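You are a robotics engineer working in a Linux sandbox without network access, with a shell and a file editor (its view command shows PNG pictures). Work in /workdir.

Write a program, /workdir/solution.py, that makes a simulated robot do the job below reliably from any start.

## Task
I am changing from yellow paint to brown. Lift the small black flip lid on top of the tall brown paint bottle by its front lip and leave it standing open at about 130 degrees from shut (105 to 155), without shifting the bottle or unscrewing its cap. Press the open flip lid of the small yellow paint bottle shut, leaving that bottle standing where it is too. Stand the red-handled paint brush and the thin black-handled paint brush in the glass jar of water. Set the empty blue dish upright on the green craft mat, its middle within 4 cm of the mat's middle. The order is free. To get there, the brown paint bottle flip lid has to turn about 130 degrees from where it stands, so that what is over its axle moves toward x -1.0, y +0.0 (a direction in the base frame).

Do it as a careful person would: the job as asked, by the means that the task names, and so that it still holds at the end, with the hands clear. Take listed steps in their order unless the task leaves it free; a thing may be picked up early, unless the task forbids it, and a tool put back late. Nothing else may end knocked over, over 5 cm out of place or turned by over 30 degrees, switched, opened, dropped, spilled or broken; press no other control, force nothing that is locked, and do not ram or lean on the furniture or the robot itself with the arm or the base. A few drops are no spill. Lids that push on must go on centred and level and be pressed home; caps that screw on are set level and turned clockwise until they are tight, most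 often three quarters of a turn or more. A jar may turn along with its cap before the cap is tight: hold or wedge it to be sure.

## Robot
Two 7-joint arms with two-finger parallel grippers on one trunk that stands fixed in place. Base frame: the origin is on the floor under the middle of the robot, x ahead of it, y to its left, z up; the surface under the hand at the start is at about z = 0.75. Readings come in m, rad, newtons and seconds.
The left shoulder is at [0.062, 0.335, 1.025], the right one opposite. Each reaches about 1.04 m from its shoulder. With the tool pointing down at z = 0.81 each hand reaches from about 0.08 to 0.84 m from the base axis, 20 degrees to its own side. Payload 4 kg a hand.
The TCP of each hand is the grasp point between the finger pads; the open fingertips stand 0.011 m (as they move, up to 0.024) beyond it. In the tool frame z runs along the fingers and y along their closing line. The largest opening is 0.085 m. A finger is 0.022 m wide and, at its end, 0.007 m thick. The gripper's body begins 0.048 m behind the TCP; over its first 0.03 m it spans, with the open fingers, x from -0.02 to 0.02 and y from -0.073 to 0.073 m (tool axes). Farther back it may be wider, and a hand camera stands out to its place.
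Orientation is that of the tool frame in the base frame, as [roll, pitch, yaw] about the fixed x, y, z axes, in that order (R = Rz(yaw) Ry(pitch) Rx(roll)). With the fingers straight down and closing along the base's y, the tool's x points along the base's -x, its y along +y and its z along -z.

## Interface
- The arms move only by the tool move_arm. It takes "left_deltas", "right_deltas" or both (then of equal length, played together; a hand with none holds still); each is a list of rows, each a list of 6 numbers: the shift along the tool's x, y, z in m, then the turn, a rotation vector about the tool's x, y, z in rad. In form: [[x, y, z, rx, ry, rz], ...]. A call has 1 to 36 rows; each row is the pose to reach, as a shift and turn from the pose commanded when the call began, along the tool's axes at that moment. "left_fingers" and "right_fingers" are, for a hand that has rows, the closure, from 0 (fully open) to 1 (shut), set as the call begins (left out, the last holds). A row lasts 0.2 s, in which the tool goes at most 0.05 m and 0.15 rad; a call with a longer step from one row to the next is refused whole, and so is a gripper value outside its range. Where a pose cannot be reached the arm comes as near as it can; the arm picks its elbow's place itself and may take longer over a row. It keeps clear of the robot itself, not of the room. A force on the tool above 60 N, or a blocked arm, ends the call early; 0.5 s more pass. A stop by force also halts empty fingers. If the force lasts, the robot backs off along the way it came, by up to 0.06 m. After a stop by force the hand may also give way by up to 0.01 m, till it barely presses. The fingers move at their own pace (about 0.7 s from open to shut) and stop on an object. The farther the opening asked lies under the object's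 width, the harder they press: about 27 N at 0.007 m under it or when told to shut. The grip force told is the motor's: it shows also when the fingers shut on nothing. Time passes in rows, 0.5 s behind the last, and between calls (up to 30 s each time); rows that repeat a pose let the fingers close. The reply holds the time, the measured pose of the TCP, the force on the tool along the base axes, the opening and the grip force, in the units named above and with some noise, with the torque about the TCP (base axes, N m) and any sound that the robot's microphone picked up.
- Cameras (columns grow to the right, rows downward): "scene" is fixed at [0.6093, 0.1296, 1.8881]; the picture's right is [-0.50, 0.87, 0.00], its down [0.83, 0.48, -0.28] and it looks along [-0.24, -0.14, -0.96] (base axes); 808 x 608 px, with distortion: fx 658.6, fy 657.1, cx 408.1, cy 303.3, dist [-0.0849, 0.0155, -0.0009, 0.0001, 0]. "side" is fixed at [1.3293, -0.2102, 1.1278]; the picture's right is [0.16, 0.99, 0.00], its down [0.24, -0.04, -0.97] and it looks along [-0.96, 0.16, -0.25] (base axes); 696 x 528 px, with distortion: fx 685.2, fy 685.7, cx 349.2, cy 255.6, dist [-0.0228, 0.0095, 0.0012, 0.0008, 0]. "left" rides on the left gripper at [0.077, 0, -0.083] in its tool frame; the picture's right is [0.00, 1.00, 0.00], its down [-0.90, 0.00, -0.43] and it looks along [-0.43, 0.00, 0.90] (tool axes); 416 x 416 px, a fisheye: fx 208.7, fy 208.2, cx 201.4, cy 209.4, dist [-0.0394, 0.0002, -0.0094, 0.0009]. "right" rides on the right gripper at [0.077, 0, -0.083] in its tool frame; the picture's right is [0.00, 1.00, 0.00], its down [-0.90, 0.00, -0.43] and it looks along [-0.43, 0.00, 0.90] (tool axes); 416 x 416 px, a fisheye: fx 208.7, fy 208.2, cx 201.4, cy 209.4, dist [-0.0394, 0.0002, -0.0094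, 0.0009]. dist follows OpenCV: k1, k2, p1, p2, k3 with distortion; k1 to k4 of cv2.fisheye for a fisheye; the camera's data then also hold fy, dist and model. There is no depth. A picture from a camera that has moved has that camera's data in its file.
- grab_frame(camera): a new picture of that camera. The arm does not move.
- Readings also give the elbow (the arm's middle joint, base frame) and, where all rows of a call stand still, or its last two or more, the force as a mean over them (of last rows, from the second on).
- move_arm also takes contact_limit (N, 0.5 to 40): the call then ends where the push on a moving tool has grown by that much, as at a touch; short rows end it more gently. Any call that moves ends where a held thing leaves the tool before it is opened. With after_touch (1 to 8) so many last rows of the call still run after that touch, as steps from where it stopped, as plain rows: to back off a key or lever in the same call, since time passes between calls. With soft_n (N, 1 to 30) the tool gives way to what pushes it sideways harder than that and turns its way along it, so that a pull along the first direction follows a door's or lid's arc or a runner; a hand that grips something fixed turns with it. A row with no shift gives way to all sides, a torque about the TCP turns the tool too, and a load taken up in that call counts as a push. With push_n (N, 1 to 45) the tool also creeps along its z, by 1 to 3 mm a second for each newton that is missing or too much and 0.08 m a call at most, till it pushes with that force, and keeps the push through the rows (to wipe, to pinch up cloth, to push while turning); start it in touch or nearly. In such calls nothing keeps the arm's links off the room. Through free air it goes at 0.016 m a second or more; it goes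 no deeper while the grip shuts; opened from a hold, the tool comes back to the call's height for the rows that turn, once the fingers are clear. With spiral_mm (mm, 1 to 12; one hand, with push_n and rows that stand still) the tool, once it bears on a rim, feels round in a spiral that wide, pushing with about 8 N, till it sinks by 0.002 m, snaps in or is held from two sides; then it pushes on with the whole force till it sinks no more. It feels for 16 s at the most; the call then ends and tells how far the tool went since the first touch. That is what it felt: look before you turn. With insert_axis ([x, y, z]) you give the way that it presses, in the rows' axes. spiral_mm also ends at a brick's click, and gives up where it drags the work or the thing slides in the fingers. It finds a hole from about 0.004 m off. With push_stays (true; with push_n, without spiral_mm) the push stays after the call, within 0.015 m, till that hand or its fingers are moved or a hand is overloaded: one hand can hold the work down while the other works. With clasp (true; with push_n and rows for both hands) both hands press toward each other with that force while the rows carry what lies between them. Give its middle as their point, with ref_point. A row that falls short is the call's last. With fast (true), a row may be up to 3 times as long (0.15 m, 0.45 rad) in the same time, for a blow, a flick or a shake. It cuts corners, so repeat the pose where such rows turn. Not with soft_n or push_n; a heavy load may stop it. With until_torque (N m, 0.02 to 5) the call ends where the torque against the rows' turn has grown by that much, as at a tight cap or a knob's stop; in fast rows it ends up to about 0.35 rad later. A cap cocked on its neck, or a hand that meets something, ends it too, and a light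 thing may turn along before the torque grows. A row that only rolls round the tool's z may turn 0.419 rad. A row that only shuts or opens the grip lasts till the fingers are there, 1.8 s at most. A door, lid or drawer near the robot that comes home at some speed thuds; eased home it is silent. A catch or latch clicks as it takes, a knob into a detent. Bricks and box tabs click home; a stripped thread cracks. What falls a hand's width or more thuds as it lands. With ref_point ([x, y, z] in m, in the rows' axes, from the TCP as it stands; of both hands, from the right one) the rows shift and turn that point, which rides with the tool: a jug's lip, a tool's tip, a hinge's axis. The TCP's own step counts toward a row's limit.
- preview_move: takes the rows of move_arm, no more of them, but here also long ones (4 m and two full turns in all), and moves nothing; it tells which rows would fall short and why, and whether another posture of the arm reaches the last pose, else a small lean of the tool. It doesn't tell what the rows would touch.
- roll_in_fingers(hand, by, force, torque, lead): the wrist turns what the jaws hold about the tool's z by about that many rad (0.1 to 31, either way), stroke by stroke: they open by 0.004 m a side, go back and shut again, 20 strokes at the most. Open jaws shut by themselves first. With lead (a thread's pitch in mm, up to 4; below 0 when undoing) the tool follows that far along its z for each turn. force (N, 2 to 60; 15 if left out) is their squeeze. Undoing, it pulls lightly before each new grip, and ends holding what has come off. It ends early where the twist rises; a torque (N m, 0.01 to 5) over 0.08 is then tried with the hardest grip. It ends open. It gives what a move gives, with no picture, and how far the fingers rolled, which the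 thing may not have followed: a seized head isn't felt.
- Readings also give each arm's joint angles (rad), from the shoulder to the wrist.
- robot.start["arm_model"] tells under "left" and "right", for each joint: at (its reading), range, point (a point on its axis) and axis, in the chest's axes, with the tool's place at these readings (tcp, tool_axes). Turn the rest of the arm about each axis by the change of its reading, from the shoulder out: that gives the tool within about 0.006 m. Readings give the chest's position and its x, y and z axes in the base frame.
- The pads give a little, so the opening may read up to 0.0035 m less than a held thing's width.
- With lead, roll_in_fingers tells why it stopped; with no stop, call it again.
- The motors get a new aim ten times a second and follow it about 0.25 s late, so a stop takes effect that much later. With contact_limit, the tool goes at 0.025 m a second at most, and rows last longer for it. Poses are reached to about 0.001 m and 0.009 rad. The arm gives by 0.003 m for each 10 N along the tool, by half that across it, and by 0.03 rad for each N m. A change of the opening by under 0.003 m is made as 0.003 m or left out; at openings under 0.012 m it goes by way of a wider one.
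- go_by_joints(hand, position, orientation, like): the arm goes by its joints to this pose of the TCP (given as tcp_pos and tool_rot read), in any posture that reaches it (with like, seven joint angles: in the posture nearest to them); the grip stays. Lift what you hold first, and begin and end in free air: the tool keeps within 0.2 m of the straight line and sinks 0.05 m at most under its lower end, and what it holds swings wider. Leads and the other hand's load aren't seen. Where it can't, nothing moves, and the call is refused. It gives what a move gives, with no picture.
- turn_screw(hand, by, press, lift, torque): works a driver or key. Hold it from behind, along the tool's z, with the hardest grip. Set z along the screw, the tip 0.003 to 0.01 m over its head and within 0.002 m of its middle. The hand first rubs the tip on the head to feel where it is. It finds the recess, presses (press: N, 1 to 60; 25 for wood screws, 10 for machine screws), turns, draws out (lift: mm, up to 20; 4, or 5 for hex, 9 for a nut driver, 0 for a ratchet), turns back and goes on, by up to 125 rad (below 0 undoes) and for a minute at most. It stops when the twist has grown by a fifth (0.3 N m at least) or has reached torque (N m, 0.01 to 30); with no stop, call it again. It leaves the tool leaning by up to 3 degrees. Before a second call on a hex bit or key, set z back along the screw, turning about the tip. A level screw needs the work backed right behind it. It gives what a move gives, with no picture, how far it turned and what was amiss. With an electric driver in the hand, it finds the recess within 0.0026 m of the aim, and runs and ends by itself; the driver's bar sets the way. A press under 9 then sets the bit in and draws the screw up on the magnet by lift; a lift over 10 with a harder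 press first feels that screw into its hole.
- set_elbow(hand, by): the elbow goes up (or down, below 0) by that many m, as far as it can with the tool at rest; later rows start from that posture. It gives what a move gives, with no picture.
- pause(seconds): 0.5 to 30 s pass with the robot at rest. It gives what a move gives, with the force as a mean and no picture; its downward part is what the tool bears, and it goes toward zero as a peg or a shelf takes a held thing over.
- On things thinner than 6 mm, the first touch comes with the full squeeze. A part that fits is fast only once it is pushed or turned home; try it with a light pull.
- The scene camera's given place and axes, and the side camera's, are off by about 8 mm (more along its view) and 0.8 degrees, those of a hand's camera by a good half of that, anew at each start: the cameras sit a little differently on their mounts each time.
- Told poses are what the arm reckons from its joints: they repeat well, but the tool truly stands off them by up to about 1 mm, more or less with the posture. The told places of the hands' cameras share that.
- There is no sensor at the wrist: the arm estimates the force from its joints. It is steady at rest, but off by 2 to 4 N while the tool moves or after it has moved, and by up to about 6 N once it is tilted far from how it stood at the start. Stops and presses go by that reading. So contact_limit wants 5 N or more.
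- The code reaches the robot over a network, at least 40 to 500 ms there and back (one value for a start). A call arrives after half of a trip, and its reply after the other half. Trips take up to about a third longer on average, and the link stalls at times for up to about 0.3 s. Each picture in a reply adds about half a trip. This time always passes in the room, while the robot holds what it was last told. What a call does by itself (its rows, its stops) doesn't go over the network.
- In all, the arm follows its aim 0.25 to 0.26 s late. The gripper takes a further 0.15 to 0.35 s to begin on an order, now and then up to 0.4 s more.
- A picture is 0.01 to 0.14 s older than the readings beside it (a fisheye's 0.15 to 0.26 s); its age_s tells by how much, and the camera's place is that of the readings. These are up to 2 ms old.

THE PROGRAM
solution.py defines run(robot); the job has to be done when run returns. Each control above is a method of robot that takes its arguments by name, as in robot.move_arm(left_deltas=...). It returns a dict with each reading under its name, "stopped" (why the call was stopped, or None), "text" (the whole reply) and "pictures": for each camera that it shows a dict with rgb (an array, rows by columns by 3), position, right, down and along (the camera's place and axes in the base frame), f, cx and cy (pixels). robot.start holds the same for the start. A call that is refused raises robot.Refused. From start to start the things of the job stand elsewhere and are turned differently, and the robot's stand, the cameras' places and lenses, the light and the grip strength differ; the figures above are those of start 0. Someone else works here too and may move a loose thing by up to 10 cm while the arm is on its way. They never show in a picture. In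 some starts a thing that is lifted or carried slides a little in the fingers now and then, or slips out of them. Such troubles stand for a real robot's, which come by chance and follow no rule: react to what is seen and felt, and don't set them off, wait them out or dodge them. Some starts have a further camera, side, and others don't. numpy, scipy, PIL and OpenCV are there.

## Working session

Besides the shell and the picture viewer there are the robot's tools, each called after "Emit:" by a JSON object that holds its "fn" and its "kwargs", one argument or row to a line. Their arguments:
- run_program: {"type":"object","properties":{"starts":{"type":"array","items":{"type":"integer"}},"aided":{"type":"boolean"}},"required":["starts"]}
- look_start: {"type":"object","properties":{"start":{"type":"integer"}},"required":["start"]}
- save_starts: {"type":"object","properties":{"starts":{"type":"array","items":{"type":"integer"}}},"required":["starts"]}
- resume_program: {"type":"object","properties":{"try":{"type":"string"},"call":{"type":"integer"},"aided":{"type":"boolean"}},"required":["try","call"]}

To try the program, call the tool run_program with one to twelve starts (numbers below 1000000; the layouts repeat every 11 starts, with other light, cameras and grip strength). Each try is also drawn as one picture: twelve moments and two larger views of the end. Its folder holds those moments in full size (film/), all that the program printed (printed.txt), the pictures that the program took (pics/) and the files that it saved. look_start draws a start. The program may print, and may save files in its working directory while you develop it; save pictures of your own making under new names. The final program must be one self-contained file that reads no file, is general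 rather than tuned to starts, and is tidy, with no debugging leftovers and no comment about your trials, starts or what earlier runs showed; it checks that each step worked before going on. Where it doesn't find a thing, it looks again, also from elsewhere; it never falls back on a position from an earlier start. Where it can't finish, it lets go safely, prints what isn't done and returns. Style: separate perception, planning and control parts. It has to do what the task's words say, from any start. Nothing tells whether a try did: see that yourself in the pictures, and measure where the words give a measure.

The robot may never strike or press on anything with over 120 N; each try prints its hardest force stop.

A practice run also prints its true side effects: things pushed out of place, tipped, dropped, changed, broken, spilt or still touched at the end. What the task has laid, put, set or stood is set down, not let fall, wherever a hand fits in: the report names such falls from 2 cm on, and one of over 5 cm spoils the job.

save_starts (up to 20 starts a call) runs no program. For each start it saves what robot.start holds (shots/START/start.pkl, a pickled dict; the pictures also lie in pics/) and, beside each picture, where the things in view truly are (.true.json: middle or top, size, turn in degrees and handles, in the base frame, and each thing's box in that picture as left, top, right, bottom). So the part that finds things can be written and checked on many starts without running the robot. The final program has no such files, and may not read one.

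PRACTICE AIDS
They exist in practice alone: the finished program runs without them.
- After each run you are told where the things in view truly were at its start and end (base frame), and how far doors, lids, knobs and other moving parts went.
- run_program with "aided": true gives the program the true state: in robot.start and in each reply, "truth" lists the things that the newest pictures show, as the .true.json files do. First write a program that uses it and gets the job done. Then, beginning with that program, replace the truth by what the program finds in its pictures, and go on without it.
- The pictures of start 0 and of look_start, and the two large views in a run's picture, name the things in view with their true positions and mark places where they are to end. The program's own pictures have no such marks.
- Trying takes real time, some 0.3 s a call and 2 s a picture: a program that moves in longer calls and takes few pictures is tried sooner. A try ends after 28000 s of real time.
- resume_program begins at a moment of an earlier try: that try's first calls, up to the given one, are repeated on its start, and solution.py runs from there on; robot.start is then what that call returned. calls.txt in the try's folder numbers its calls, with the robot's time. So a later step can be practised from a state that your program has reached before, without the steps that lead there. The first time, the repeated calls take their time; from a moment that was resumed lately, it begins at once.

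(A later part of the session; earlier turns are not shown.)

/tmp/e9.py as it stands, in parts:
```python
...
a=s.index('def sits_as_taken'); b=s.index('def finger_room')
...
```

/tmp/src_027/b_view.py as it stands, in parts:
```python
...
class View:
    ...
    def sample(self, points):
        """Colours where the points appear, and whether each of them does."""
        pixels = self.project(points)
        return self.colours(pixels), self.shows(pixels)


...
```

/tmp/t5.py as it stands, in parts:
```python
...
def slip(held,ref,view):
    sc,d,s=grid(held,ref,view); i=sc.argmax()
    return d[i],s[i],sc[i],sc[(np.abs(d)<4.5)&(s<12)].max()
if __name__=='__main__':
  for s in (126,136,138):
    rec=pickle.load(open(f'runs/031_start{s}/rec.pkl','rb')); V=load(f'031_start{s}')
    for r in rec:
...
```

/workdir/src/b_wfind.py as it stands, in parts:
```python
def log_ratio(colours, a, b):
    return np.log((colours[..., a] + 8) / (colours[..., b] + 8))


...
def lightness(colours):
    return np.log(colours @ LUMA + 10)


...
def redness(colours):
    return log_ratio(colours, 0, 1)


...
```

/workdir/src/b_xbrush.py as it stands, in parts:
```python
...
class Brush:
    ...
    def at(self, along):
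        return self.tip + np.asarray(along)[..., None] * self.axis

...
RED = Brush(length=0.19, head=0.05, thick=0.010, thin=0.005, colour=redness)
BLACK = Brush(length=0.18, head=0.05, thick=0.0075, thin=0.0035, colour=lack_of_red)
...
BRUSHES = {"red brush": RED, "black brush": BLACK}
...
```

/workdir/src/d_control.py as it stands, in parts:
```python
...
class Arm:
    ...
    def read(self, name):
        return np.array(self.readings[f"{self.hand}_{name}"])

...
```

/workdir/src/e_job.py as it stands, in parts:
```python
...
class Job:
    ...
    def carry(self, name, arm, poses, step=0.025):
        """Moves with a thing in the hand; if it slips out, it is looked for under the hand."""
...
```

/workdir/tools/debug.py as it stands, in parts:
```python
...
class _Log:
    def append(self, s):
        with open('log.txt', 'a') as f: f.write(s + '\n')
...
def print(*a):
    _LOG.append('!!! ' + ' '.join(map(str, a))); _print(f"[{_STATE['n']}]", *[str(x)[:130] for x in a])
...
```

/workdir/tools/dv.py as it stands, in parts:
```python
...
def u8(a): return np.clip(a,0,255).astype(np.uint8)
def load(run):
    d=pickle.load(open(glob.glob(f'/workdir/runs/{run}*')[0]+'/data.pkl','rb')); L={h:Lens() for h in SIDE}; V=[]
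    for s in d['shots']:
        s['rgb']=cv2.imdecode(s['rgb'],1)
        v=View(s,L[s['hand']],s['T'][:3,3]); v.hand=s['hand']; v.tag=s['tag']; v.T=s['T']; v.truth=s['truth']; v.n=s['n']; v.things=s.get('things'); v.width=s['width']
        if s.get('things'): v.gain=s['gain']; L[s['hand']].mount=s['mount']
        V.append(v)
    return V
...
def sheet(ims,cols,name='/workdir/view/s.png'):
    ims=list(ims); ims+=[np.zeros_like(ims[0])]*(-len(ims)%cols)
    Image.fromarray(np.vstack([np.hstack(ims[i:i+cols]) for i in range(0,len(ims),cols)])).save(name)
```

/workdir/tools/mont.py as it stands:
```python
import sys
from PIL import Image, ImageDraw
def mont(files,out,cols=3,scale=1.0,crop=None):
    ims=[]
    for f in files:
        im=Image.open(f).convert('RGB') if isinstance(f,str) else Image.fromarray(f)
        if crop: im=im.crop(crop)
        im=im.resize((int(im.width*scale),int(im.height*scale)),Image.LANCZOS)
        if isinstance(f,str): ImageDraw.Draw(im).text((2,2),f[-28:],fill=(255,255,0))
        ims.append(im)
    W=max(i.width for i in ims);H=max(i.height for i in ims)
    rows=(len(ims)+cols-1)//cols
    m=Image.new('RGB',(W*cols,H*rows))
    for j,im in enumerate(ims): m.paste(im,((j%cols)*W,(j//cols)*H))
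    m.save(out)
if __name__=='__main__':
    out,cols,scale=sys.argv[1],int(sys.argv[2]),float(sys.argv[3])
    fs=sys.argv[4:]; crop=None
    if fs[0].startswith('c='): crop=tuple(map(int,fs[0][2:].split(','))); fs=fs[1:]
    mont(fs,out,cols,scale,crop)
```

Emit:
{"fn": "run_program", "kwargs": {
  "starts": [132,133,134,135,137,139],
  "aided": true
}}

```text
start 132: the program ran to its end; ended at 788 s after 402 calls; force stops 0; side effects: none; picture: runs/032_start132/film.png
truly, at the start (base frame, m): brown paint bottle flip lid middle [0.538, 0.1, 0.9], turned to -0.0 degrees (shut 0.0, open 165.0); flat paint brush middle [0.564, -0.275, 0.754], turned -180.0 degrees; brush water jar middle [0.41, -0.329, 0.797], turned 6.0 degrees; round paint brush middle [0.679, -0.275, 0.754], turned -179.0 degrees; blue mixing dish middle [0.505, -0.245, 0.764], turned 90.0 degrees; green craft mat middle [0.404, 0.3, 0.751], turned 145.0 degrees; yellow paint bottle flip lid middle [0.403, -0.203, 0.855], turned to 100.0 degrees (shut 0.0, open 165.0); brown paint bottle cap middle [0.537, 0.1, 0.889], turned 90.0 degrees; decoupage glue bottle flip lid middle [0.596, 0.109, 0.842], turned to -0.0 degrees (shut 0.0, open 165.0); decoupage glue bottle cap middle [0.595, 0.109, 0.832], turned 98.0 degrees; brown paint bottle middle [0.537, 0.1, 0.821], turned 90.0 degrees; decoupage glue bottle middle [0.595, 0.109, 0.793], turned 98.0 degrees; white paint bottle flip lid middle [0.39, -0.245, 0.846], turned to -0.0 degrees (shut 0.0, open 165.0); pink mixing cup middle [0.509, -0.008, 0.758], turned 90.0 degrees; grey paper strip middle [0.492, 0.015, 0.75], its own corners [[0.51, 0.006, 0.75], [0.514, 0.011, 0.75], [0.475, 0.024, 0.75], [0.471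, 0.019, 0.75]], 100% lying open; white paint bottle cap middle [0.39, -0.245, 0.835], turned 75.0 degrees
truly, at the end (base frame, m): brown paint bottle flip lid middle [0.538, 0.1, 0.9], turned to -0.0 degrees (shut 0.0, open 165.0); flat paint brush middle [0.415, -0.346, 0.836], turned -154.0 degrees; brush water jar middle [0.41, -0.329, 0.797], turned 6.0 degrees; round paint brush middle [0.424, -0.345, 0.838], turned 157.0 degrees; blue mixing dish middle [0.505, -0.245, 0.764], turned 90.0 degrees; green craft mat middle [0.404, 0.3, 0.751], turned 145.0 degrees; yellow paint bottle flip lid middle [0.403, -0.203, 0.855], turned to 100.0 degrees (shut 0.0, open 165.0); heat tool plug middle [0.311, -0.448, 0.789], turned 90.0 degrees; heat tool switch middle [0.484, -0.54, 0.803], slid to 0.0 (shut 0.0, open 0.006); glue gun plug middle [0.311, -0.352, 0.789], turned 90.0 degrees; craft heat tool middle [0.488, -0.511, 0.776], turned 82.0 degrees
truly, parts that move: brown paint bottle flip lid turns from 0 (shut) to 165 (open) degrees: -0 at the start, -0 to -0 on the way, -0 at the end; yellow paint bottle flip lid turns from 0 (shut) to 165 (open) degrees: 100 at the start, 100 to 100 on the way, 100 at the end; decoupage glue bottle flip lid turns from 0 (shut) to 165 (open) degrees: -0 at the start, -0 to -0 on the way, -0 at the end; white paint bottle flip lid turns from 0 (shut) to 165 (open) degrees: -0 at the start, -0 to -0 on the way, -0 at the end; heat tool switch slides from 0 (shut) to 6 (open) mm: 0 at the start, 0 to 0 on the way, 0 at the end; loaded glue stick slides from 0 (shut) to 55 (open) mm: 0 at the start, 0 to 0 on the way, 0 at the end; glue gun trigger turns from 0 (shut) to 20 (open) degrees: -0 at the start, -0 to -0 on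 the way, -0 at the end
[91] Trying to stand the red brush in the jar: the brush has turned in the fingers
[141] Trying to stand the red brush in the jar: the brush has turned in the fingers
[281] Trying to stand the black brush in the jar: the brush has turned in the fingers
[332] Trying to stand the black brush in the jar: the brush has turned in the fingers
[402] The job is done.
[402] real 902 cpu 244

start 133: the program ran to its end; ended at 1051 s after 554 calls; force stops 0; side effects: none; picture: runs/032_start133/film.png
truly, at the start (base frame, m): brown paint bottle flip lid middle [0.538, 0.05, 0.9], turned to -0.0 degrees (shut 0.0, open 165.0); flat paint brush middle [0.564, -0.325, 0.754], turned -180.0 degrees; brush water jar middle [0.415, -0.373, 0.797], turned -82.0 degrees; round paint brush middle [0.679, -0.325, 0.754], turned -179.0 degrees; blue mixing dish middle [0.505, -0.295, 0.764], turned 90.0 degrees; green craft mat middle [0.404, 0.25, 0.751], turned 145.0 degrees; yellow paint bottle flip lid middle [0.403, -0.253, 0.855], turned to 100.0 degrees (shut 0.0, open 165.0); brown paint bottle cap middle [0.537, 0.05, 0.889], turned 90.0 degrees; loaded glue stick middle [0.237, -0.039, 0.881], slid to 0.0 (shut 0.0, open 0.055); white paint bottle flip lid middle [0.39, -0.295, 0.846], turned to -0.0 degrees (shut 0.0, open 165.0); white paint bottle cap middle [0.39, -0.295, 0.835], turned 75.0 degrees; hot glue gun middle [0.254, -0.056, 0.827], turned 90.0 degrees; yellow paint bottle cap middle [0.42, -0.25, 0.835], turned 100.0 degrees; brown paint bottle middle [0.537, 0.05, 0.821], turned 90.0 degrees; glue gun trigger middle [0.251, -0.054, 0.806], turned to -0.0 degrees (shut 0.0, open 20.0); decoupage glue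 bottle flip lid middle [0.596, 0.059, 0.842], turned to -0.0 degrees (shut 0.0, open 165.0)
truly, at the end (base frame, m): brown paint bottle flip lid middle [0.538, 0.05, 0.9], turned to -0.0 degrees (shut 0.0, open 165.0); flat paint brush middle [0.429, -0.36, 0.837], turned -22.0 degrees; brush water jar middle [0.415, -0.373, 0.797], turned -82.0 degrees; round paint brush middle [0.403, -0.356, 0.836], turned -149.0 degrees; blue mixing dish middle [0.505, -0.295, 0.764], turned 90.0 degrees; green craft mat middle [0.404, 0.25, 0.751], turned 145.0 degrees; yellow paint bottle flip lid middle [0.403, -0.253, 0.855], turned to 100.0 degrees (shut 0.0, open 165.0); heat tool plug middle [0.311, -0.498, 0.789], turned 90.0 degrees; glue gun plug middle [0.311, -0.402, 0.789], turned 90.0 degrees; heat tool switch middle [0.484, -0.59, 0.803], slid to 0.0 (shut 0.0, open 0.006); craft heat tool middle [0.488, -0.561, 0.776], turned 82.0 degrees; white paint bottle flip lid middle [0.39, -0.295, 0.846], turned to -0.0 degrees (shut 0.0, open 165.0); white paint bottle cap middle [0.39, -0.295, 0.835], turned 75.0 degrees; power block lead middle [0.34, -0.592, 0.64]
truly, parts that move: brown paint bottle flip lid turns from 0 (shut) to 165 (open) degrees: -0 at the start, -0 to -0 on the way, -0 at the end; yellow paint bottle flip lid turns from 0 (shut) to 165 (open) degrees: 100 at the start, 100 to 100 on the way, 100 at the end; loaded glue stick slides from 0 (shut) to 55 (open) mm: 0 at the start, 0 to 0 on the way, 0 at the end; white paint bottle flip lid turns from 0 (shut) to 165 (open) degrees: -0 at the start, -0 to -0 on the way, -0 at the end; glue gun trigger turns from 0 (shut) to 20 (open) degrees: -0 at the start, -0 to -0 on the way, -0 at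 the end; decoupage glue bottle flip lid turns from 0 (shut) to 165 (open) degrees: -0 at the start, -0 to -0 on the way, -0 at the end; heat tool switch slides from 0 (shut) to 6 (open) mm: 0 at the start, 0 to 0 on the way, 0 at the end
[90] Trying to stand the red brush in the jar: the brush has turned in the fingers
[140] Trying to stand the red brush in the jar: the brush has turned in the fingers
[277] Trying to stand the black brush in the jar: what the hand held has slipped out
[318] Trying to stand the black brush in the jar: what the hand held has slipped out
[376] Trying to stand the black brush in the jar: the brush has turned in the fingers
[421] Trying to stand the black brush in the jar: what the hand held has slipped out
[482] Trying to stand the black brush in the jar: the brush has turned in the fingers
[554] The job is done.
[554] real 1097 cpu 258

start 134: the program ran to its end; ended at 768 s after 403 calls; force stops 0; side effects: none; picture: runs/032_start134/film.png
truly, at the start (base frame, m): brown paint bottle flip lid middle [0.588, 0.1, 0.9], turned to -0.0 degrees (shut 0.0, open 165.0); flat paint brush middle [0.614, -0.275, 0.754], turned -180.0 degrees; brush water jar middle [0.461, -0.338, 0.797], turned 0.0 degrees; round paint brush middle [0.729, -0.275, 0.754], turned -179.0 degrees; blue mixing dish middle [0.555, -0.245, 0.764], turned 90.0 degrees; green craft mat middle [0.454, 0.3, 0.751], turned 145.0 degrees; yellow paint bottle flip lid middle [0.453, -0.203, 0.855], turned to 100.0 degrees (shut 0.0, open 165.0); brown paint bottle cap middle [0.587, 0.1, 0.889], turned 90.0 degrees; white paint bottle flip lid middle [0.44, -0.245, 0.846], turned to -0.0 degrees (shut 0.0, open 165.0); loaded glue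 stick middle [0.287, 0.011, 0.881], slid to 0.0 (shut 0.0, open 0.055); white paint bottle cap middle [0.44, -0.245, 0.835], turned 75.0 degrees; yellow paint bottle cap middle [0.47, -0.2, 0.835], turned 100.0 degrees; brown paint bottle middle [0.587, 0.1, 0.821], turned 90.0 degrees; hot glue gun middle [0.304, -0.006, 0.827], turned 90.0 degrees; decoupage glue bottle flip lid middle [0.646, 0.109, 0.842], turned to -0.0 degrees (shut 0.0, open 165.0); decoupage glue bottle cap middle [0.645, 0.109, 0.832], turned 98.0 degrees
truly, at the end (base frame, m): brown paint bottle flip lid middle [0.588, 0.1, 0.9], turned to -0.0 degrees (shut 0.0, open 165.0); flat paint brush middle [0.462, -0.32, 0.837], turned -18.0 degrees; brush water jar middle [0.461, -0.338, 0.797], turned 0.0 degrees; round paint brush middle [0.47, -0.322, 0.833], turned -27.0 degrees; blue mixing dish middle [0.555, -0.245, 0.764], turned 90.0 degrees; green craft mat middle [0.454, 0.3, 0.751], turned 145.0 degrees; yellow paint bottle flip lid middle [0.453, -0.203, 0.855], turned to 100.0 degrees (shut 0.0, open 165.0); heat tool plug middle [0.361, -0.448, 0.789], turned 90.0 degrees; heat tool switch middle [0.534, -0.54, 0.803], slid to 0.0 (shut 0.0, open 0.006); glue gun plug middle [0.361, -0.352, 0.789], turned 90.0 degrees; craft heat tool middle [0.538, -0.511, 0.776], turned 82.0 degrees
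truly, parts that move: brown paint bottle flip lid turns from 0 (shut) to 165 (open) degrees: -0 at the start, -0 to -0 on the way, -0 at the end; yellow paint bottle flip lid turns from 0 (shut) to 165 (open) degrees: 100 at the start, 100 to 100 on the way, 100 at the end; white paint bottle flip lid turns from 0 (shut) to 165 (open) degrees: -0 at the start, -0 to -0 on the way, -0 at the end; loaded glue stick slides from 0 (shut) to 55 (open) mm: 0 at the start, 0 to 0 on the way, 0 at the end; decoupage glue bottle flip lid turns from 0 (shut) to 165 (open) degrees: -0 at the start, -0 to -0 on the way, -0 at the end; glue gun trigger turns from 0 (shut) to 20 (open) degrees: -0 at the start, -0 to -0 on the way, -0 at the end; glue gun switch slides from 0 (shut) to 5 (open) mm: -0 at the start, -0 to -0 on the way, -0 at the end; heat tool switch slides from 0 (shut) to 6 (open) mm: 0 at the start, 0 to 0 on the way, 0 at the end
[90] Trying to stand the red brush in the jar: the brush has turned in the fingers
[139] Trying to stand the red brush in the jar: the brush has turned in the fingers
[280] Trying to stand the black brush in the jar: there is no clear way to handle the black brush
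[332] Trying to stand the black brush in the jar: there is no clear way to handle the black brush
[403] The job is done.
[403] real 765 cpu 146

start 135: the program ran to its end; ended at 798 s after 437 calls; force stops 0; side effects: none; picture: runs/032_start135/film.png
truly, at the start (base frame, m): brown paint bottle flip lid middle [0.638, 0.1, 0.9], turned to -0.0 degrees (shut 0.0, open 165.0); flat paint brush middle [0.664, -0.275, 0.754], turned -180.0 degrees; brush water jar middle [0.546, -0.336, 0.797], turned -179.0 degrees; round paint brush middle [0.779, -0.275, 0.754], turned -179.0 degrees; blue mixing dish middle [0.605, -0.245, 0.764], turned 90.0 degrees; green craft mat middle [0.504, 0.3, 0.751], turned 145.0 degrees; yellow paint bottle flip lid middle [0.503, -0.203, 0.855], turned to 100.0 degrees (shut 0.0, open 165.0); white paint bottle flip lid middle [0.49, -0.245, 0.846], turned to -0.0 degrees (shut 0.0, open 165.0); white paint bottle cap middle [0.49, -0.245, 0.835], turned 75.0 degrees; yellow paint bottle cap middle [0.52, -0.2, 0.835], turned 100.0 degrees; loaded glue stick middle [0.337, 0.011, 0.881], slid to 0.0 (shut 0.0, open 0.055); white paint bottle middle [0.49, -0.245, 0.794], turned 75.0 degrees; yellow paint bottle middle [0.52, -0.2, 0.794], turned 100.0 degrees; glue gun plug middle [0.411, -0.352, 0.789], turned 90.0 degrees; hot glue gun middle [0.354, -0.006, 0.827], turned 90.0 degrees; glue gun trigger middle [0.351, -0.004, 0.806], turned to -0.0 degrees (shut 0.0, open 20.0)
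truly, at the end (base frame, m): brown paint bottle flip lid middle [0.638, 0.1, 0.9], turned to -0.0 degrees (shut 0.0, open 165.0); flat paint brush middle [0.559, -0.323, 0.837], turned -25.0 degrees; brush water jar middle [0.546, -0.336, 0.797], turned -178.0 degrees; round paint brush middle [0.533, -0.32, 0.837], turned -21.0 degrees; blue mixing dish middle [0.605, -0.245, 0.764], turned 90.0 degrees; green craft mat middle [0.504, 0.3, 0.751], turned 145.0 degrees; yellow paint bottle flip lid middle [0.504, -0.203, 0.855], turned to 92.2 degrees (shut 0.0, open 165.0); heat tool plug middle [0.411, -0.448, 0.789], turned 90.0 degrees; glue gun plug middle [0.411, -0.352, 0.789], turned 90.0 degrees; heat tool switch middle [0.584, -0.54, 0.803], slid to 0.0 (shut 0.0, open 0.006)
truly, parts that move: brown paint bottle flip lid turns from 0 (shut) to 165 (open) degrees: -0 at the start, -0 to -0 on the way, -0 at the end; yellow paint bottle flip lid turns from 0 (shut) to 165 (open) degrees: 100 at the start, 92.2 to 100 on the way, 92.2 at the end; white paint bottle flip lid turns from 0 (shut) to 165 (open) degrees: -0 at the start, -0 to -0 on the way, -0 at the end; loaded glue stick slides from 0 (shut) to 55 (open) mm: 0 at the start, 0 to 0 on the way, 0 at the end; glue gun trigger turns from 0 (shut) to 20 (open) degrees: -0 at the start, -0 to -0 on the way, -0 at the end; glue gun switch slides from 0 (shut) to 5 (open) mm: -0 at the start, -0 to -0 on the way, -0 at the end; decoupage glue bottle flip lid turns from 0 (shut) to 165 (open) degrees: -0 at the start, -0 to -0 on the way, -0 at the end; heat tool switch slides from 0 (shut) to 6 (open) mm: 0 at the start, 0 to 0 on the way, 0 at the end
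[90] Trying to stand the red brush in the jar: the brush has turned in the fingers
[140] Trying to stand the red brush in the jar: the brush has turned in the fingers
[276] Trying to stand the black brush in the jar: a finger came down on something
[319] Trying to stand the black brush in the jar: the brush has turned in the fingers
[368] Trying to stand the black brush in the jar: the brush has turned in the fingers
[437] The job is done.
[437] real 819 cpu 174

start 137: the program ran to its end; ended at 776 s after 400 calls; force stops 0; side effects: none; picture: runs/032_start137/film.png
truly, at the start (base frame, m): brown paint bottle flip lid middle [0.587, 0.101, 0.9], turned to -0.0 degrees (shut 0.0, open 165.0); flat paint brush middle [0.614, -0.275, 0.754], turned -180.0 degrees; brush water jar middle [0.518, -0.336, 0.797], turned -178.0 degrees; round paint brush middle [0.729, -0.275, 0.754], turned -179.0 degrees; blue mixing dish middle [0.555, -0.245, 0.764], turned 90.0 degrees; green craft mat middle [0.453, 0.301, 0.751], turned 145.0 degrees; yellow paint bottle flip lid middle [0.453, -0.203, 0.855], turned to 100.0 degrees (shut 0.0, open 165.0); brown paint bottle cap middle [0.587, 0.101, 0.889], turned 90.0 degrees; white paint bottle flip lid middle [0.441, -0.245, 0.846], turned to -0.0 degrees (shut 0.0, open 165.0); white paint bottle cap middle [0.44, -0.245, 0.835], turned 75.0 degrees; loaded glue stick middle [0.287, 0.011, 0.881], slid to 0.0 (shut 0.0, open 0.055); yellow paint bottle cap middle [0.47, -0.2, 0.835], turned 100.0 degrees; brown paint bottle middle [0.587, 0.101, 0.821], turned 90.0 degrees; decoupage glue bottle flip lid middle [0.646, 0.11, 0.842], turned to -0.0 degrees (shut 0.0, open 165.0); glue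 gun plug middle [0.362, -0.352, 0.789], turned 90.0 degrees; white paint bottle middle [0.44, -0.245, 0.794], turned 75.0 degrees
truly, at the end (base frame, m): brown paint bottle flip lid middle [0.587, 0.101, 0.9], turned to -0.0 degrees (shut 0.0, open 165.0); flat paint brush middle [0.529, -0.322, 0.836], turned -25.0 degrees; brush water jar middle [0.517, -0.336, 0.797], turned -178.0 degrees; round paint brush middle [0.511, -0.317, 0.835], turned -19.0 degrees; blue mixing dish middle [0.555, -0.245, 0.764], turned 90.0 degrees; green craft mat middle [0.453, 0.301, 0.751], turned 145.0 degrees; yellow paint bottle flip lid middle [0.453, -0.203, 0.855], turned to 100.0 degrees (shut 0.0, open 165.0); heat tool plug middle [0.362, -0.448, 0.789], turned 90.0 degrees; heat tool switch middle [0.535, -0.539, 0.803], slid to 0.0 (shut 0.0, open 0.006); glue gun plug middle [0.362, -0.352, 0.789], turned 90.0 degrees; craft heat tool middle [0.539, -0.511, 0.776], turned 82.0 degrees
truly, parts that move: brown paint bottle flip lid turns from 0 (shut) to 165 (open) degrees: -0 at the start, -0 to -0 on the way, -0 at the end; yellow paint bottle flip lid turns from 0 (shut) to 165 (open) degrees: 100 at the start, 100 to 100 on the way, 100 at the end; white paint bottle flip lid turns from 0 (shut) to 165 (open) degrees: -0 at the start, -0 to -0 on the way, -0 at the end; loaded glue stick slides from 0 (shut) to 55 (open) mm: 0 at the start, 0 to 0 on the way, 0 at the end; decoupage glue bottle flip lid turns from 0 (shut) to 165 (open) degrees: -0 at the start, -0 to -0 on the way, -0 at the end; glue gun trigger turns from 0 (shut) to 20 (open) degrees: -0 at the start, -0 to -0 on the way, -0 at the end; glue gun switch slides from 0 (shut) to 5 (open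) mm: -0 at the start, -0 to -0 on the way, -0 at the end; heat tool switch slides from 0 (shut) to 6 (open) mm: 0 at the start, 0 to 0 on the way, 0 at the end
[91] Trying to stand the red brush in the jar: the brush has turned in the fingers
[141] Trying to stand the red brush in the jar: the brush has turned in the fingers
[282] Trying to stand the black brush in the jar: the brush has turned in the fingers
[331] Trying to stand the black brush in the jar: the brush has turned in the fingers
[400] The job is done.
[400] real 828 cpu 198

start 139: the program ran to its end; ended at 880 s after 447 calls; force stops 0; side effects: none; picture: runs/032_start139/film.png
truly, at the start (base frame, m): brown paint bottle flip lid middle [0.537, 0.151, 0.9], turned to -0.0 degrees (shut 0.0, open 165.0); flat paint brush middle [0.564, -0.225, 0.754], turned -180.0 degrees; brush water jar middle [0.425, -0.285, 0.797], turned 90.0 degrees; round paint brush middle [0.679, -0.225, 0.754], turned -179.0 degrees; blue mixing dish middle [0.505, -0.195, 0.764], turned 90.0 degrees; green craft mat middle [0.403, 0.351, 0.751], turned 145.0 degrees; yellow paint bottle flip lid middle [0.403, -0.153, 0.855], turned to 100.0 degrees (shut 0.0, open 165.0); brown paint bottle cap middle [0.537, 0.151, 0.889], turned 90.0 degrees; white paint bottle flip lid middle [0.391, -0.195, 0.846], turned to -0.0 degrees (shut 0.0, open 165.0); yellow paint bottle cap middle [0.42, -0.15, 0.835], turned 100.0 degrees; brown paint bottle middle [0.537, 0.151, 0.821], turned 90.0 degrees; white paint bottle cap middle [0.39, -0.195, 0.835], turned 75.0 degrees; decoupage glue bottle flip lid middle [0.596, 0.16, 0.842], turned to -0.0 degrees (shut 0.0, open 165.0); decoupage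 glue bottle cap middle [0.595, 0.16, 0.832], turned 98.0 degrees; loaded glue stick middle [0.237, 0.061, 0.881], slid to 0.0 (shut 0.0, open 0.055); torn piece of paper wipe middle [0.376, 0.117, 0.757], its own corners [[0.425, 0.104, 0.76], [0.401, 0.154, 0.754], [0.324, 0.127, 0.76], [0.36, 0.075, 0.759]], 70% lying open
truly, at the end (base frame, m): brown paint bottle flip lid middle [0.537, 0.151, 0.9], turned to -0.0 degrees (shut 0.0, open 165.0); flat paint brush middle [0.425, -0.303, 0.836], turned -179.0 degrees; brush water jar middle [0.425, -0.285, 0.797], turned 90.0 degrees; round paint brush middle [0.435, -0.301, 0.834], turned 138.0 degrees; blue mixing dish middle [0.505, -0.195, 0.764], turned 90.0 degrees; green craft mat middle [0.403, 0.351, 0.751], turned 145.0 degrees; yellow paint bottle flip lid middle [0.403, -0.153, 0.855], turned to 100.0 degrees (shut 0.0, open 165.0); heat tool plug middle [0.312, -0.398, 0.789], turned 90.0 degrees; heat tool switch middle [0.485, -0.489, 0.803], slid to 0.0 (shut 0.0, open 0.006); craft heat tool middle [0.489, -0.461, 0.776], turned 82.0 degrees; glue gun plug middle [0.312, -0.302, 0.789], turned 90.0 degrees
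truly, parts that move: brown paint bottle flip lid turns from 0 (shut) to 165 (open) degrees: -0 at the start, -0 to -0 on the way, -0 at the end; yellow paint bottle flip lid turns from 0 (shut) to 165 (open) degrees: 100 at the start, 100 to 100 on the way, 100 at the end; white paint bottle flip lid turns from 0 (shut) to 165 (open) degrees: -0 at the start, -0 to -0 on the way, -0 at the end; decoupage glue bottle flip lid turns from 0 (shut) to 165 (open) degrees: -0 at the start, -0 to -0 on the way, -0 at the end; loaded glue stick slides from 0 (shut) to 55 (open) mm: 0 at the start, 0 to 0 on the way, 0 at the end; glue gun trigger turns from 0 (shut) to 20 (open) degrees: -0 at the start, -0 to -0 on the way, -0 at the end; heat tool switch slides from 0 (shut) to 6 (open) mm: 0 at the start, 0 to 0 on the way, 0 at the end
[91] Trying to stand the red brush in the jar: the brush has turned in the fingers
[141] Trying to stand the red brush in the jar: the brush has turned in the fingers
[186] Trying to stand the red brush in the jar: what the hand held has slipped out
[323] Trying to stand the black brush in the jar: the brush has turned in the fingers
[375] Trying to stand the black brush in the jar: the brush has turned in the fingers
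[447] The job is done.
[447] real 865 cpu 181
```

```bash
cd /workdir; cat > /tmp/t6.py <<'E'
exec(open('/tmp/t5.py').read().split("if __name__")[0])
LOW=0.64
for f in sorted(glob.glob(f'runs/{sys.argv[1]}*')):
    d=pickle.load(open(f+'/data.pkl','rb')); V=load(f[5:]); o=[]
    for r in d['held']:
        kind=RED if r['length']>0.185 else BLACK
        held=replace(kind,tip=r['tip'],axis=r['axis'])
        dd,s,b,n=slip(held,V[r['ref']],V[r['shot']])
        o.append('%s%+d(%d) %.0f°%.0fmm %.2f/%.2f%s'%('R' if kind is RED else 'B',np.sign(r['tip'][0]),V[r['shot']].n,dd,abs(s),b,n,'' if r['ok'] else '!'))
    print(f[5:],' | '.join(o))
E
python3 /tmp/t6.py 032; grep -n "yello" runs/032_start135/log.txt | cut -c1-200 | head; cat tools/lg.sh
```

```text
032_start132 R+1(91) 0°0mm 0.89/0.89 | R+1(138) 0°0mm 0.94/0.94 | R+1(141) 1°0mm 0.89/0.89 | R+1(188) 0°0mm 0.93/0.93 | R+1(191) 0°0mm 0.85/0.85 | B-1(281) 0°0mm 0.88/0.88 | B-1(329) 0°0mm 0.89/0.89 | B-1(332) 0°0mm 0.81/0.81 | B-1(380) 0°0mm 0.88/0.88 | B-1(383) 1°1mm 0.70/0.70
032_start133 R+1(90) 1°2mm 0.93/0.93 | R+1(137) 1°2mm 0.83/0.83 | R+1(140) 1°2mm 0.84/0.84 | R+1(189) 2°4mm 0.89/0.89 | R+1(192) 2°4mm 0.81/0.81 | B-1(376) 1°1mm 0.57/0.57 | B+1(479) 0°0mm 0.48/0.48 | B+1(482) 0°0mm 0.50/0.50 | B+1(532) 0°1mm 0.63/0.63 | B+1(535) 0°1mm 0.55/0.55
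032_start134 R+1(90) 0°0mm 0.94/0.94 | R+1(136) 0°0mm 0.97/0.97 | R+1(139) 1°0mm 0.92/0.92 | R+1(187) 0°0mm 0.92/0.92 | R+1(190) 0°0mm 0.92/0.92 | B+1(280) 0°0mm 0.95/0.95 | B-1(329) 0°0mm 0.89/0.89 | B-1(332) 2°4mm 0.69/0.69 | B+1(381) 0°0mm 0.96/0.96 | B+1(384) 0°0mm 0.89/0.89
032_start135 R+1(90) 0°0mm 0.99/0.99 | R+1(137) 0°0mm 0.94/0.94 | R+1(140) 0°0mm 0.92/0.92 | R+1(189) 0°0mm 0.94/0.94 | R+1(192) 0°0mm 0.92/0.92 | B-1(319) 0°0mm 0.90/0.90 | B-1(365) 0°0mm 0.93/0.93 | B-1(368) 0°0mm 0.82/0.82 | B-1(415) 0°0mm 0.90/0.90 | B-1(418) 0°0mm 0.83/0.83
032_start137 R+1(91) 0°0mm 0.97/0.97 | R+1(138) 0°0mm 0.88/0.88 | R+1(141) 0°0mm 0.88/0.88 | R+1(190) 0°0mm 0.88/0.88 | R+1(193) 0°0mm 0.88/0.88 | B-1(282) 0°0mm 0.86/0.86 | B-1(328) 0°0mm 0.90/0.90 | B-1(331) 0°0mm 0.81/0.81 | B-1(378) 0°0mm 0.85/0.85 | B-1(381) 0°0mm 0.74/0.74
032_start139 R+1(91) 18°5mm 0.83/0.44! | R+1(138) 0°0mm 0.97/0.97 | R+1(141) 1°0mm 0.92/0.92 | R-1(229) 0°0mm 0.95/0.95 | R-1(232) 0°0mm 0.80/0.80 | B+1(323) 0°1mm 0.90/0.90 | B-1(372) 0°0mm 0.87/0.87 | B-1(375) 0°0mm 0.80/0.80 | B+1(425) 0°0mm 0.91/0.91 | B+1(428) 1°0mm 0.81/0.81
226:      TRUE round~ush [0.506, -0.134, 0.775] 89; yello~lid [0.504, -0.203, 0.855] 93.2
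262:      HELD yello [46. 74. 15.] tilt 0
265:      HELD yello [46. 74. 15.] tilt 0
#!/bin/bash
# lg.sh run from to
python3 - "$@" <<'P'
import sys,glob,re
f=glob.glob('/workdir/runs/'+sys.argv[1]+'*/log.txt')[0]; a,b=int(sys.argv[2]),int(sys.argv[3]); n=0
for l in open(f):
    m=re.match(r'(\d+) ',l)
    if m: n=int(m.group(1))
    if a<=n<=b and not (m and ('>find>' in l or 'survey' in l or '>park>' in l or ' prev ' in l and 'short' not in l) and 'REFUSED' not in l):
        l=re.sub(r'stopped in row (\d+) \(\w+ hand\): the force on the tool changed[^\']*',r'TOUCH\1',l.rstrip())
        print(re.sub(r'\s+',' ',l).replace('array','').replace('np.float64','')[:230])
P
```

```bash
cd /workdir; tools/lg.sh 032_start133 268 278 | cut -c1-220; echo; tools/lg.sh 032_start133 308 319| cut -c1-220; echo;  tools/lg.sh 032_start133 410 422| cut -c1-220
```

```text
268 t512 r move stand_brush>take_brush>begin>travel>move [ 0.6414 -0.0928 0.8543] F[-0.7 -1.3 -0.9] w0.0848
 # best_pinch 0.124 open 0.0175 off 0.0000 slack 0.0120 (0s)
271 t515 r move stand_brush>take_brush>grip [ 0.6414 -0.0928 0.8546] F[-0.7 -1.3 -0.8] w0.0172
 HELD round [35. 0. 45.] tilt 89
272 t517 r move stand_brush>take_brush>move [ 0.6429 -0.093 0.7989] F[-0.8 -1. 0.9] w0.0172
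 HELD round [35. 0. 20.] tilt 89
273 t520 r move stand_brush>take_brush>touch_down>feel [ 0.6428 -0.0931 0.7742] F[-0.3 -1.5 2.5] w0.0172 ["TOUCH16's line, as far along as "]
 HELD round [35. 0. 20.] tilt 89
274 t522 r move stand_brush>take_brush>take>grip [ 0.6428 -0.0931 0.7742] F[-0.4 -0.2 2. ] w0.0063
 HELD round [35. 0. 20.] tilt 89
 HELD round [35. 0. 20.] tilt 89
 TRUE round~ush [0.653, -0.074, 0.754] 89; gold ~cap [0.713, -0.152, 0.758] 90; black~cap [0.74, -0.132, 0.758] 90
277 t526 r move stand_brush>carry_brush>carry>move [ 0.6419 -0.0942 0.931 ] F[-0.4 -1.4 0.4] w0.0 ['heard: thud', 'stopped in row 8 (right hand): the held thing left the tool; the commanded pose is now the measured one']
!!! Trying to stand the black brush in the jar: what the hand held has slipped out
278 t526 r move withdraw>withdraw>move [ 0.6419 -0.094 0.9808] F[-0.5 -1.6 -1.6] w0.0

309 t581 r move stand_brush>take_brush>begin>travel>move [ 0.7036 -0.1106 0.8547] F[-1. -1.8 1.5] w0.0851
 # best_pinch 0.152 open 0.0158 off -0.0004 slack 0.0105 (0s)
312 t584 r move stand_brush>take_brush>grip [ 0.7034 -0.1107 0.8544] F[-0.8 -1.5 1.1] w0.0155
 HELD round [63. 1. 45.] tilt 89
313 t586 r move stand_brush>take_brush>move [ 0.7041 -0.1109 0.7987] F[-0.4 -0.6 1.3] w0.0155
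 HELD round [63. -1. 21.] tilt 89
314 t589 r move stand_brush>take_brush>touch_down>feel [ 0.7051 -0.1103 0.7746] F[-0.1 -0.4 2.1] w0.0155 ["TOUCH16's line, as far along as "]
 HELD round [64. -1. 20.] tilt 89
315 t591 r move stand_brush>take_brush>take>grip [ 0.7052 -0.1103 0.7746] F[ 0.2 -0.1 1.3] w0.0053
 HELD round [63. -1. 21.] tilt 89
 HELD round [63. -1. 21.] tilt 89
 TRUE round~ush [0.654, -0.075, 0.754] 89
318 t594 r move stand_brush>carry_brush>carry>move [ 0.698 -0.1125 0.8551] F[-1.5 -2.2 0. ] w0.0 ['stopped in row 5 (right hand): the held thing left the tool; the commanded pose is now the measured one']
!!! Trying to stand the black brush in the jar: what the hand held has slipped out
319 t595 r move withdraw>withdraw>move [ 0.6981 -0.1127 0.9049] F[-0.2 -1.4 -0.3] w0.0

410 t776 r go_b stand_brush>take_brush>begin>travel>swing [ 0.6959 -0.1133 1.0015] F[-0.3 0.6 0.2] w0.0851
412 t777 r move stand_brush>take_brush>begin>travel>move [ 0.7044 -0.1098 0.8543] F[-0.3 -0.1 -0.4] w0.0851
 # best_pinch 0.152 open 0.0158 off -0.0004 slack 0.0105 (0s)
415 t780 r move stand_brush>take_brush>grip [ 0.7043 -0.1099 0.8544] F[-0.2 -0.4 -0.3] w0.0158
 HELD round [63. 1. 45.] tilt 89
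416 t782 r move stand_brush>take_brush>move [ 0.7043 -0.1106 0.7989] F[-0.4 -0.2 1.2] w0.0158
 HELD round [63. -1. 21.] tilt 89
417 t786 r move stand_brush>take_brush>touch_down>feel [ 0.7048 -0.1102 0.7745] F[-1.1 -2.2 2. ] w0.0155 ["TOUCH16's line, as far along as "]
 HELD round [63. -1. 21.] tilt 89
418 t787 r move stand_brush>take_brush>take>grip [ 0.7047 -0.1101 0.7746] F[-0.8 -1.6 0.8] w0.0053
 HELD round [63. -1. 21.] tilt 89
 HELD round [63. -1. 21.] tilt 89
 TRUE round~ush [0.654, -0.081, 0.754] 89
421 t790 r move stand_brush>carry_brush>carry>move [ 0.6982 -0.113 0.8746] F[-0.3 0.3 -0.7] w0.0 ['stopped in row 5 (right hand): the held thing left the tool; the commanded pose is now the measured one']
!!! Trying to stand the black brush in the jar: what the hand held has slipped out
422 t791 r move withdraw>withdraw>move [ 0.6985 -0.1125 0.9238] F[-0.1 -1.3 -0.9] w0.0
```

```bash
cd /workdir; tools/lg.sh 032_start139 84 97 | cut -c1-200; tools/lg.sh 032_start135 128 136 | cut -c1-200 | head -5; sed -n 218,228p runs/032_start135/log.txt | cut -c1-220; cat > /tmp/t7.py <<'E'
exec(open('/workdir/tools/dv.py').read())
ims=[]
d=pickle.load(open('runs/032_start133/data.pkl','rb')); V=load('032_start133'); idx=[]
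for r in d['held'][5:]:
    idx+= [r['ref']]*(r['ref'] not in idx)+[r['shot']]
vs=[V[i] for i in idx]
d=pickle.load(open('runs/032_start139/data.pkl','rb')); V=load('032_start139'); r=d['held'][0]
vs+=[V[r['ref']],V[r['shot']]]
for v in vs:
    im=u8(v.raw*v.gain).copy(); cv2.putText(im,str(v.n),(115,20),0,0.6,(255,255,0),2); ims.append(cv2.resize(im[:380, 128:288],None,fx=1.5,fy=1.5))
sheet(ims,5)
E
python3 /tmp/t7.py
```

```text
84 t168 r move stand_brush>take_brush>touch_down>feel [ 0.5636 -0.2867 0.7742] F[0.2 2.2 1.2] w0.0148 ["TOUCH16's line, as far along as "]
 TRUE flat ~ush [0.563, -0.225, 0.754] 90
 HELD flat [62. 0. 20.] tilt 90
85 t169 r move stand_brush>take_brush>take>grip [ 0.5637 -0.2867 0.7742] F[0.7 2.4 0.4] w0.0064
 HELD flat [62. 0. 20.] tilt 90
 HELD flat [62. 0. 20.] tilt 90
 TRUE flat ~ush [0.539, -0.245, 0.988] 107
 HELD flat [62. -0. 40.] tilt 107
88 t176 r move stand_brush>carry_brush>carry>move [ 0.4769 -0.2467 1.0274] F[ 1.9 2.7 -3.7] w0.0064
 TRUE flat ~ush [0.421, -0.27, 0.987] 107
 HELD flat [62. 0. 39.] tilt 107
89 t179 r move stand_brush>carry_brush>carry>move [ 0.4049 -0.2097 1.0266] F[1.8 2.7 0.1] w0.0064
 HELD flat [62. -0. 39.] tilt 107
 HELD flat [62. -0. 39.] tilt 107
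 # sits_as_taken False (1s)
 # plan right cost 0.000 z0 [-0.01 0.64 -0.77] end [ 0.564 -0.287 0.794] z [-0. -0. -1.] (0s)
!!! Trying to stand the red brush in the jar: the brush has turned in the fingers
 TRUE flat ~ush [0.565, -0.221, 0.988] 107
 HELD flat [63. 0. 40.] tilt 107
92 t187 r move withdraw>withdraw>put_back>move [ 0.5574 -0.2832 1.028 ] F[-0.4 1.8 -1.3] w0.0064
 TRUE flat ~ush [0.563, -0.22, 0.765] 97
 HELD flat [66. 0. 29.] tilt 97
93 t191 r move withdraw>withdraw>put_back>move [ 0.5638 -0.2861 0.7943] F[-0.7 1.9 -0.3] w0.0064
 TRUE flat ~ush [0.563, -0.22, 0.754] 89
 HELD flat [66. 0. 22.] tilt 89
94 t194 r move withdraw>withdraw>put_back>feel [ 0.5635 -0.286 0.7761] F[0.2 1.3 1.8] w0.0064 ["TOUCH12's line, as far along as "]
 TRUE flat ~ush [0.563, -0.219, 0.754] 90
95 t196 r move withdraw>withdraw>put_back>release>grip [ 0.5635 -0.2859 0.7761] F[0.1 1.5 0.8] w0.0148
96 t197 r move withdraw>withdraw>move [ 0.564 -0.2862 0.8265] F[-0.8 2.1 -1.4] w0.0148
97 t199 r move withdraw>withdraw>rise>move [ 0.564 -0.2863 1.0006] F[-1.4 2. -0.2] w0.0148
128 t232 r move stand_brush>take_brush>grip [ 0.6606 -0.3367 0.8538] F[-0.1 1.4 -0.7] w0.0149
 HELD flat [62. 2. 45.] tilt 90
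129 t233 r move stand_brush>take_brush>move [ 0.6621 -0.337 0.799 ] F[0.1 2.1 1.4] w0.0149
 HELD flat [60. 2. 20.] tilt 90
130 t237 r move stand_brush>take_brush>touch_down>feel [ 0.6617 -0.3353 0.7738] F[0. 2.7 0.6] w0.0149 ["TOUCH17's line, as far along as "]
      HELD round [55. -2. 21.] tilt 89
233 t424 r move stand_brush>lay_clear>take_brush>touch_down>feel [ 0.7747 -0.22    0.7744] F[-1.2 -0.1  1.8] w0.0188 ["stopped in row 17 (right hand): the force on the tool changed by as much as was asked; the commanded 
      TRUE round~ush [0.777, -0.275, 0.754] 89
      HELD round [55. -0. 21.] tilt 89
234 t426 r move stand_brush>lay_clear>take_brush>take>grip [ 0.7748 -0.2199  0.7744] F[-0.8  0.1  1. ] w0.0064 
      TRUE round~ush [0.559, -0.16, 0.894] 89
      HELD round [56. -0. 21.] tilt 89
235 t431 r move stand_brush>lay_clear>carry>move [ 0.5043 -0.1722  0.9149] F[ 0.3  1.  -0.3] w0.0064 
      TRUE round~ush [0.506, -0.134, 0.775] 89; yello~lid [0.504, -0.203, 0.855] 93.2
      HELD round [56. -0. 21.] tilt 89
236 t434 r move stand_brush>lay_clear>carry>move [ 0.4575 -0.1628  0.796 ] F[-0.9  2.7 -0.8] w0.0064 
```

View /workdir/view/s.png

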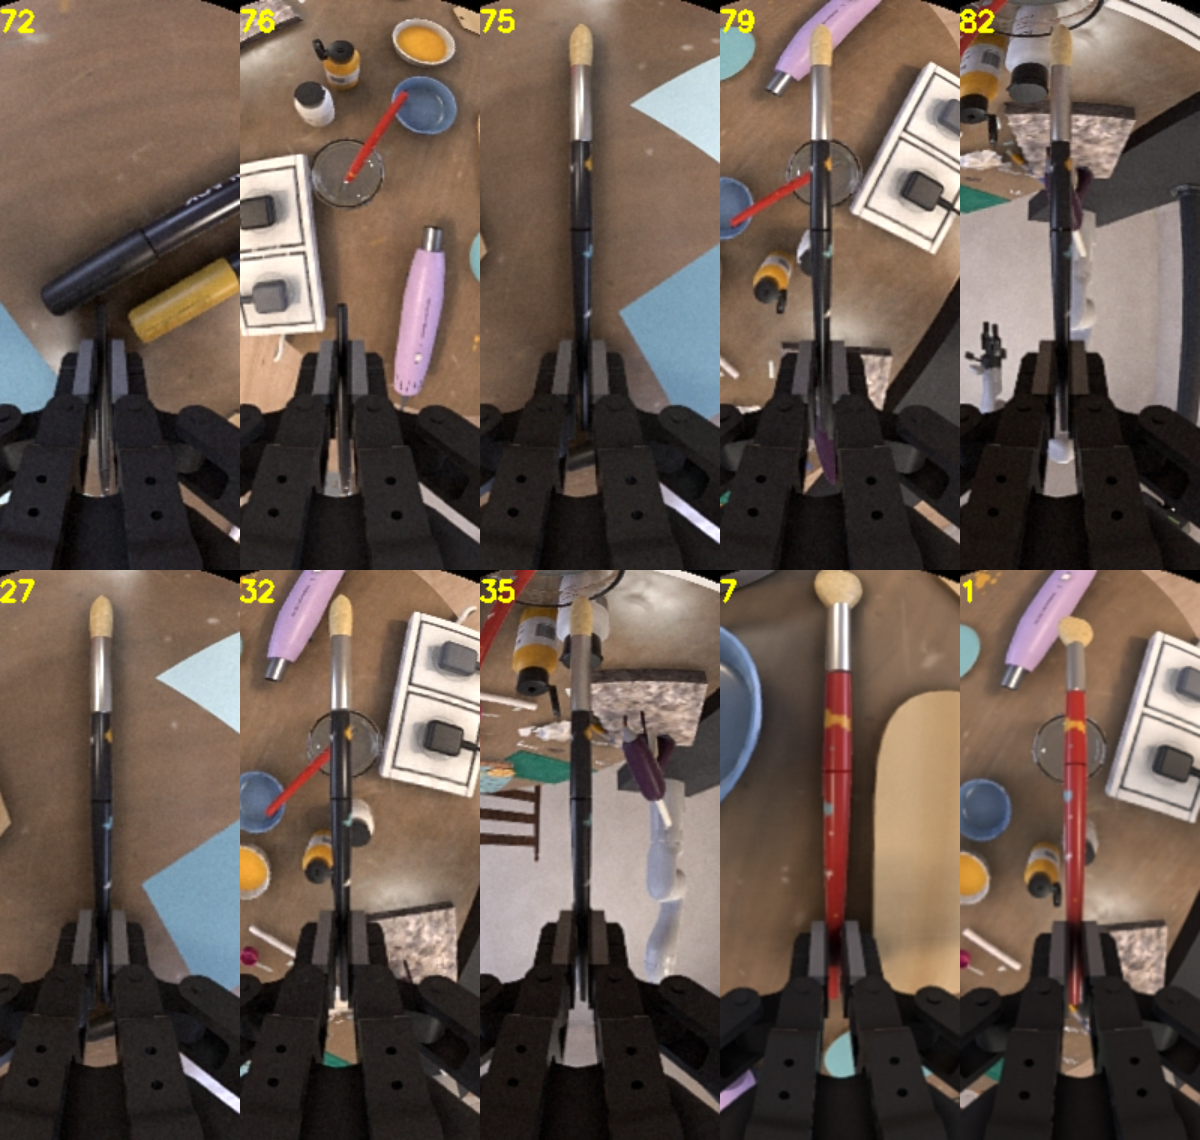

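```bash
cd /workdir; cat > /tmp/t8.py <<'E'
exec(open('/tmp/t5.py').read().split("if __name__")[0])
from multiprocessing import Pool
LOW=0.64
def markings(held, view, along):
    strip = held.at(along) + np.multiply.outer([-0.0012, 0, 0.0012], [0, 1, 0])[:, None, None]
    colours = view.sample(carry(view.tool, strip))[0].mean(0) + OFF
    tones = np.stack([lightness(colours), 2 * redness(colours), 2 * log_ratio(colours, 1, 2)], -1)
    return np.tanh(GAIN * ndimage.gaussian_filter1d(tones, SIG, axis=-2, order=1))
cases=[]
for f in sorted(glob.glob('runs/032*')):
    d=pickle.load(open(f+'/data.pkl','rb')); V=load(f[5:])
    for r in d['held']:
        kind=RED if r['length']>0.185 else BLACK
        cases.append(('nom' if r['ok'] else 'bad',replace(kind,tip=r['tip'],axis=r['axis']),V[r['ref']],V[r['shot']]))
for s in (126,136,138):
    rec=pickle.load(open(f'runs/031_start{s}/rec.pkl','rb')); V=load(f'031_start{s}')
    for r in rec:
        tr=abs(np.degrees(np.arctan2(r['true'][2]-0.02,abs(r['true'][0]))))
        if tr<3.3 or tr>6.5: cases.append(('nom' if tr<3.3 else 'bad',replace(BRUSHES[r['name']],tip=r['tip'],axis=r['axis']),V[r['ref']],V[r['shot']]))
H=[v for v in load('027_start142') if v.n==433]
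print(len(H), [(v.n,v.tag) for v in load('028')][:10])
for s in (126,138):
    rec=pickle.load(open(f'runs/031_start{s}/rec.pkl','rb')); V=load(f'031_start{s}')
    for r in rec:
        if r['shot']==r['ref']+1 and r['name'][0]=='r':
            for h in H: cases.append(('hang',replace(RED,tip=r['tip'],axis=r['axis']),V[r['ref']],h))
def go(a):
    global OFF,GAIN,SIG
    OFF,GAIN,SIG=a[0]; c=cases[a[1]]; return slip(*c[1:])
with Pool(8) as p:
  for par in ((0,10,1.5),(20,10,1.5),(40,10,1.5),(40,15,1.5),(40,15,2),(80,15,1.5)):
    R=np.array(p.map(go,[(par,i) for i in range(len(cases))])); k=np.array([c[0] for c in cases])
    n=R[k=='nom']; print(par,'nom near lowest',np.sort(n[:,3])[:5].round(2),'max gap %.2f'%(n[:,2]-n[:,3]).max())
    print('    bad',' '.join('%.2f/%.2f'%(b,c) for _,_,b,c in R[k=='bad'])); print('    hang',' '.join('%.2f/%.2f'%(b,c) for _,_,b,c in R[k=='hang']))
E
nproc; time python3 /tmp/t8.py
```

```text
2
1 [(2, 'look'), (7, 'look'), (10, 'look'), (13, 'look'), (16, 'look'), (19, 'look'), (22, 'look'), (25, 'look'), (28, 'look'), (31, 'look')]
(0, 10, 1.5) nom near lowest [0.48 0.5  0.55 0.57 0.63] max gap 0.00
    bad 0.83/0.44 0.85/0.60 0.58/0.40 0.71/0.43 0.65/0.40 0.89/0.70 0.49/0.49 0.87/0.68 0.91/0.65 0.47/0.47
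    hang 0.22/0.13 0.23/0.16 0.21/0.15 0.31/0.22
(20, 10, 1.5) nom near lowest [0.55 0.56 0.6  0.6  0.66] max gap 0.00
    bad 0.84/0.47 0.86/0.58 0.61/0.43 0.73/0.43 0.67/0.42 0.90/0.68 0.53/0.53 0.87/0.67 0.91/0.63 0.53/0.53
    hang 0.20/0.10 0.25/0.16 0.18/0.10 0.33/0.27
(40, 10, 1.5) nom near lowest [0.59 0.6  0.61 0.63 0.67] max gap 0.00
    bad 0.85/0.49 0.87/0.57 0.62/0.45 0.73/0.42 0.68/0.43 0.91/0.69 0.56/0.56 0.88/0.66 0.92/0.61 0.56/0.56
    hang 0.19/0.09 0.26/0.17 0.17/0.08 0.33/0.29
(40, 15, 1.5) nom near lowest [0.55 0.57 0.57 0.61 0.66] max gap 0.00
    bad 0.83/0.44 0.86/0.59 0.59/0.40 0.72/0.42 0.68/0.41 0.90/0.68 0.51/0.51 0.87/0.67 0.91/0.63 0.53/0.53
    hang 0.22/0.10 0.26/0.19 0.20/0.10 0.35/0.28
(40, 15, 2) nom near lowest [0.56 0.58 0.61 0.64 0.66] max gap 0.01
    bad 0.85/0.48 0.87/0.65 0.59/0.42 0.77/0.43 0.76/0.39 0.91/0.73 0.56/0.56 0.88/0.70 0.92/0.66 0.58/0.58
    hang 0.22/0.11 0.30/0.21 0.23/0.09 0.37/0.30
(80, 15, 1.5) nom near lowest [0.58 0.61 0.62 0.64 0.68] max gap 0.01
    bad 0.84/0.48 0.87/0.58 0.61/0.43 0.74/0.42 0.70/0.43 0.91/0.69 0.56/0.56 0.88/0.66 0.91/0.60 0.57/0.57
    hang 0.19/0.08 0.27/0.18 0.18/0.07 0.35/0.32
real	2m33.480s
user	3m56.033s
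sys	0m42.556s
```

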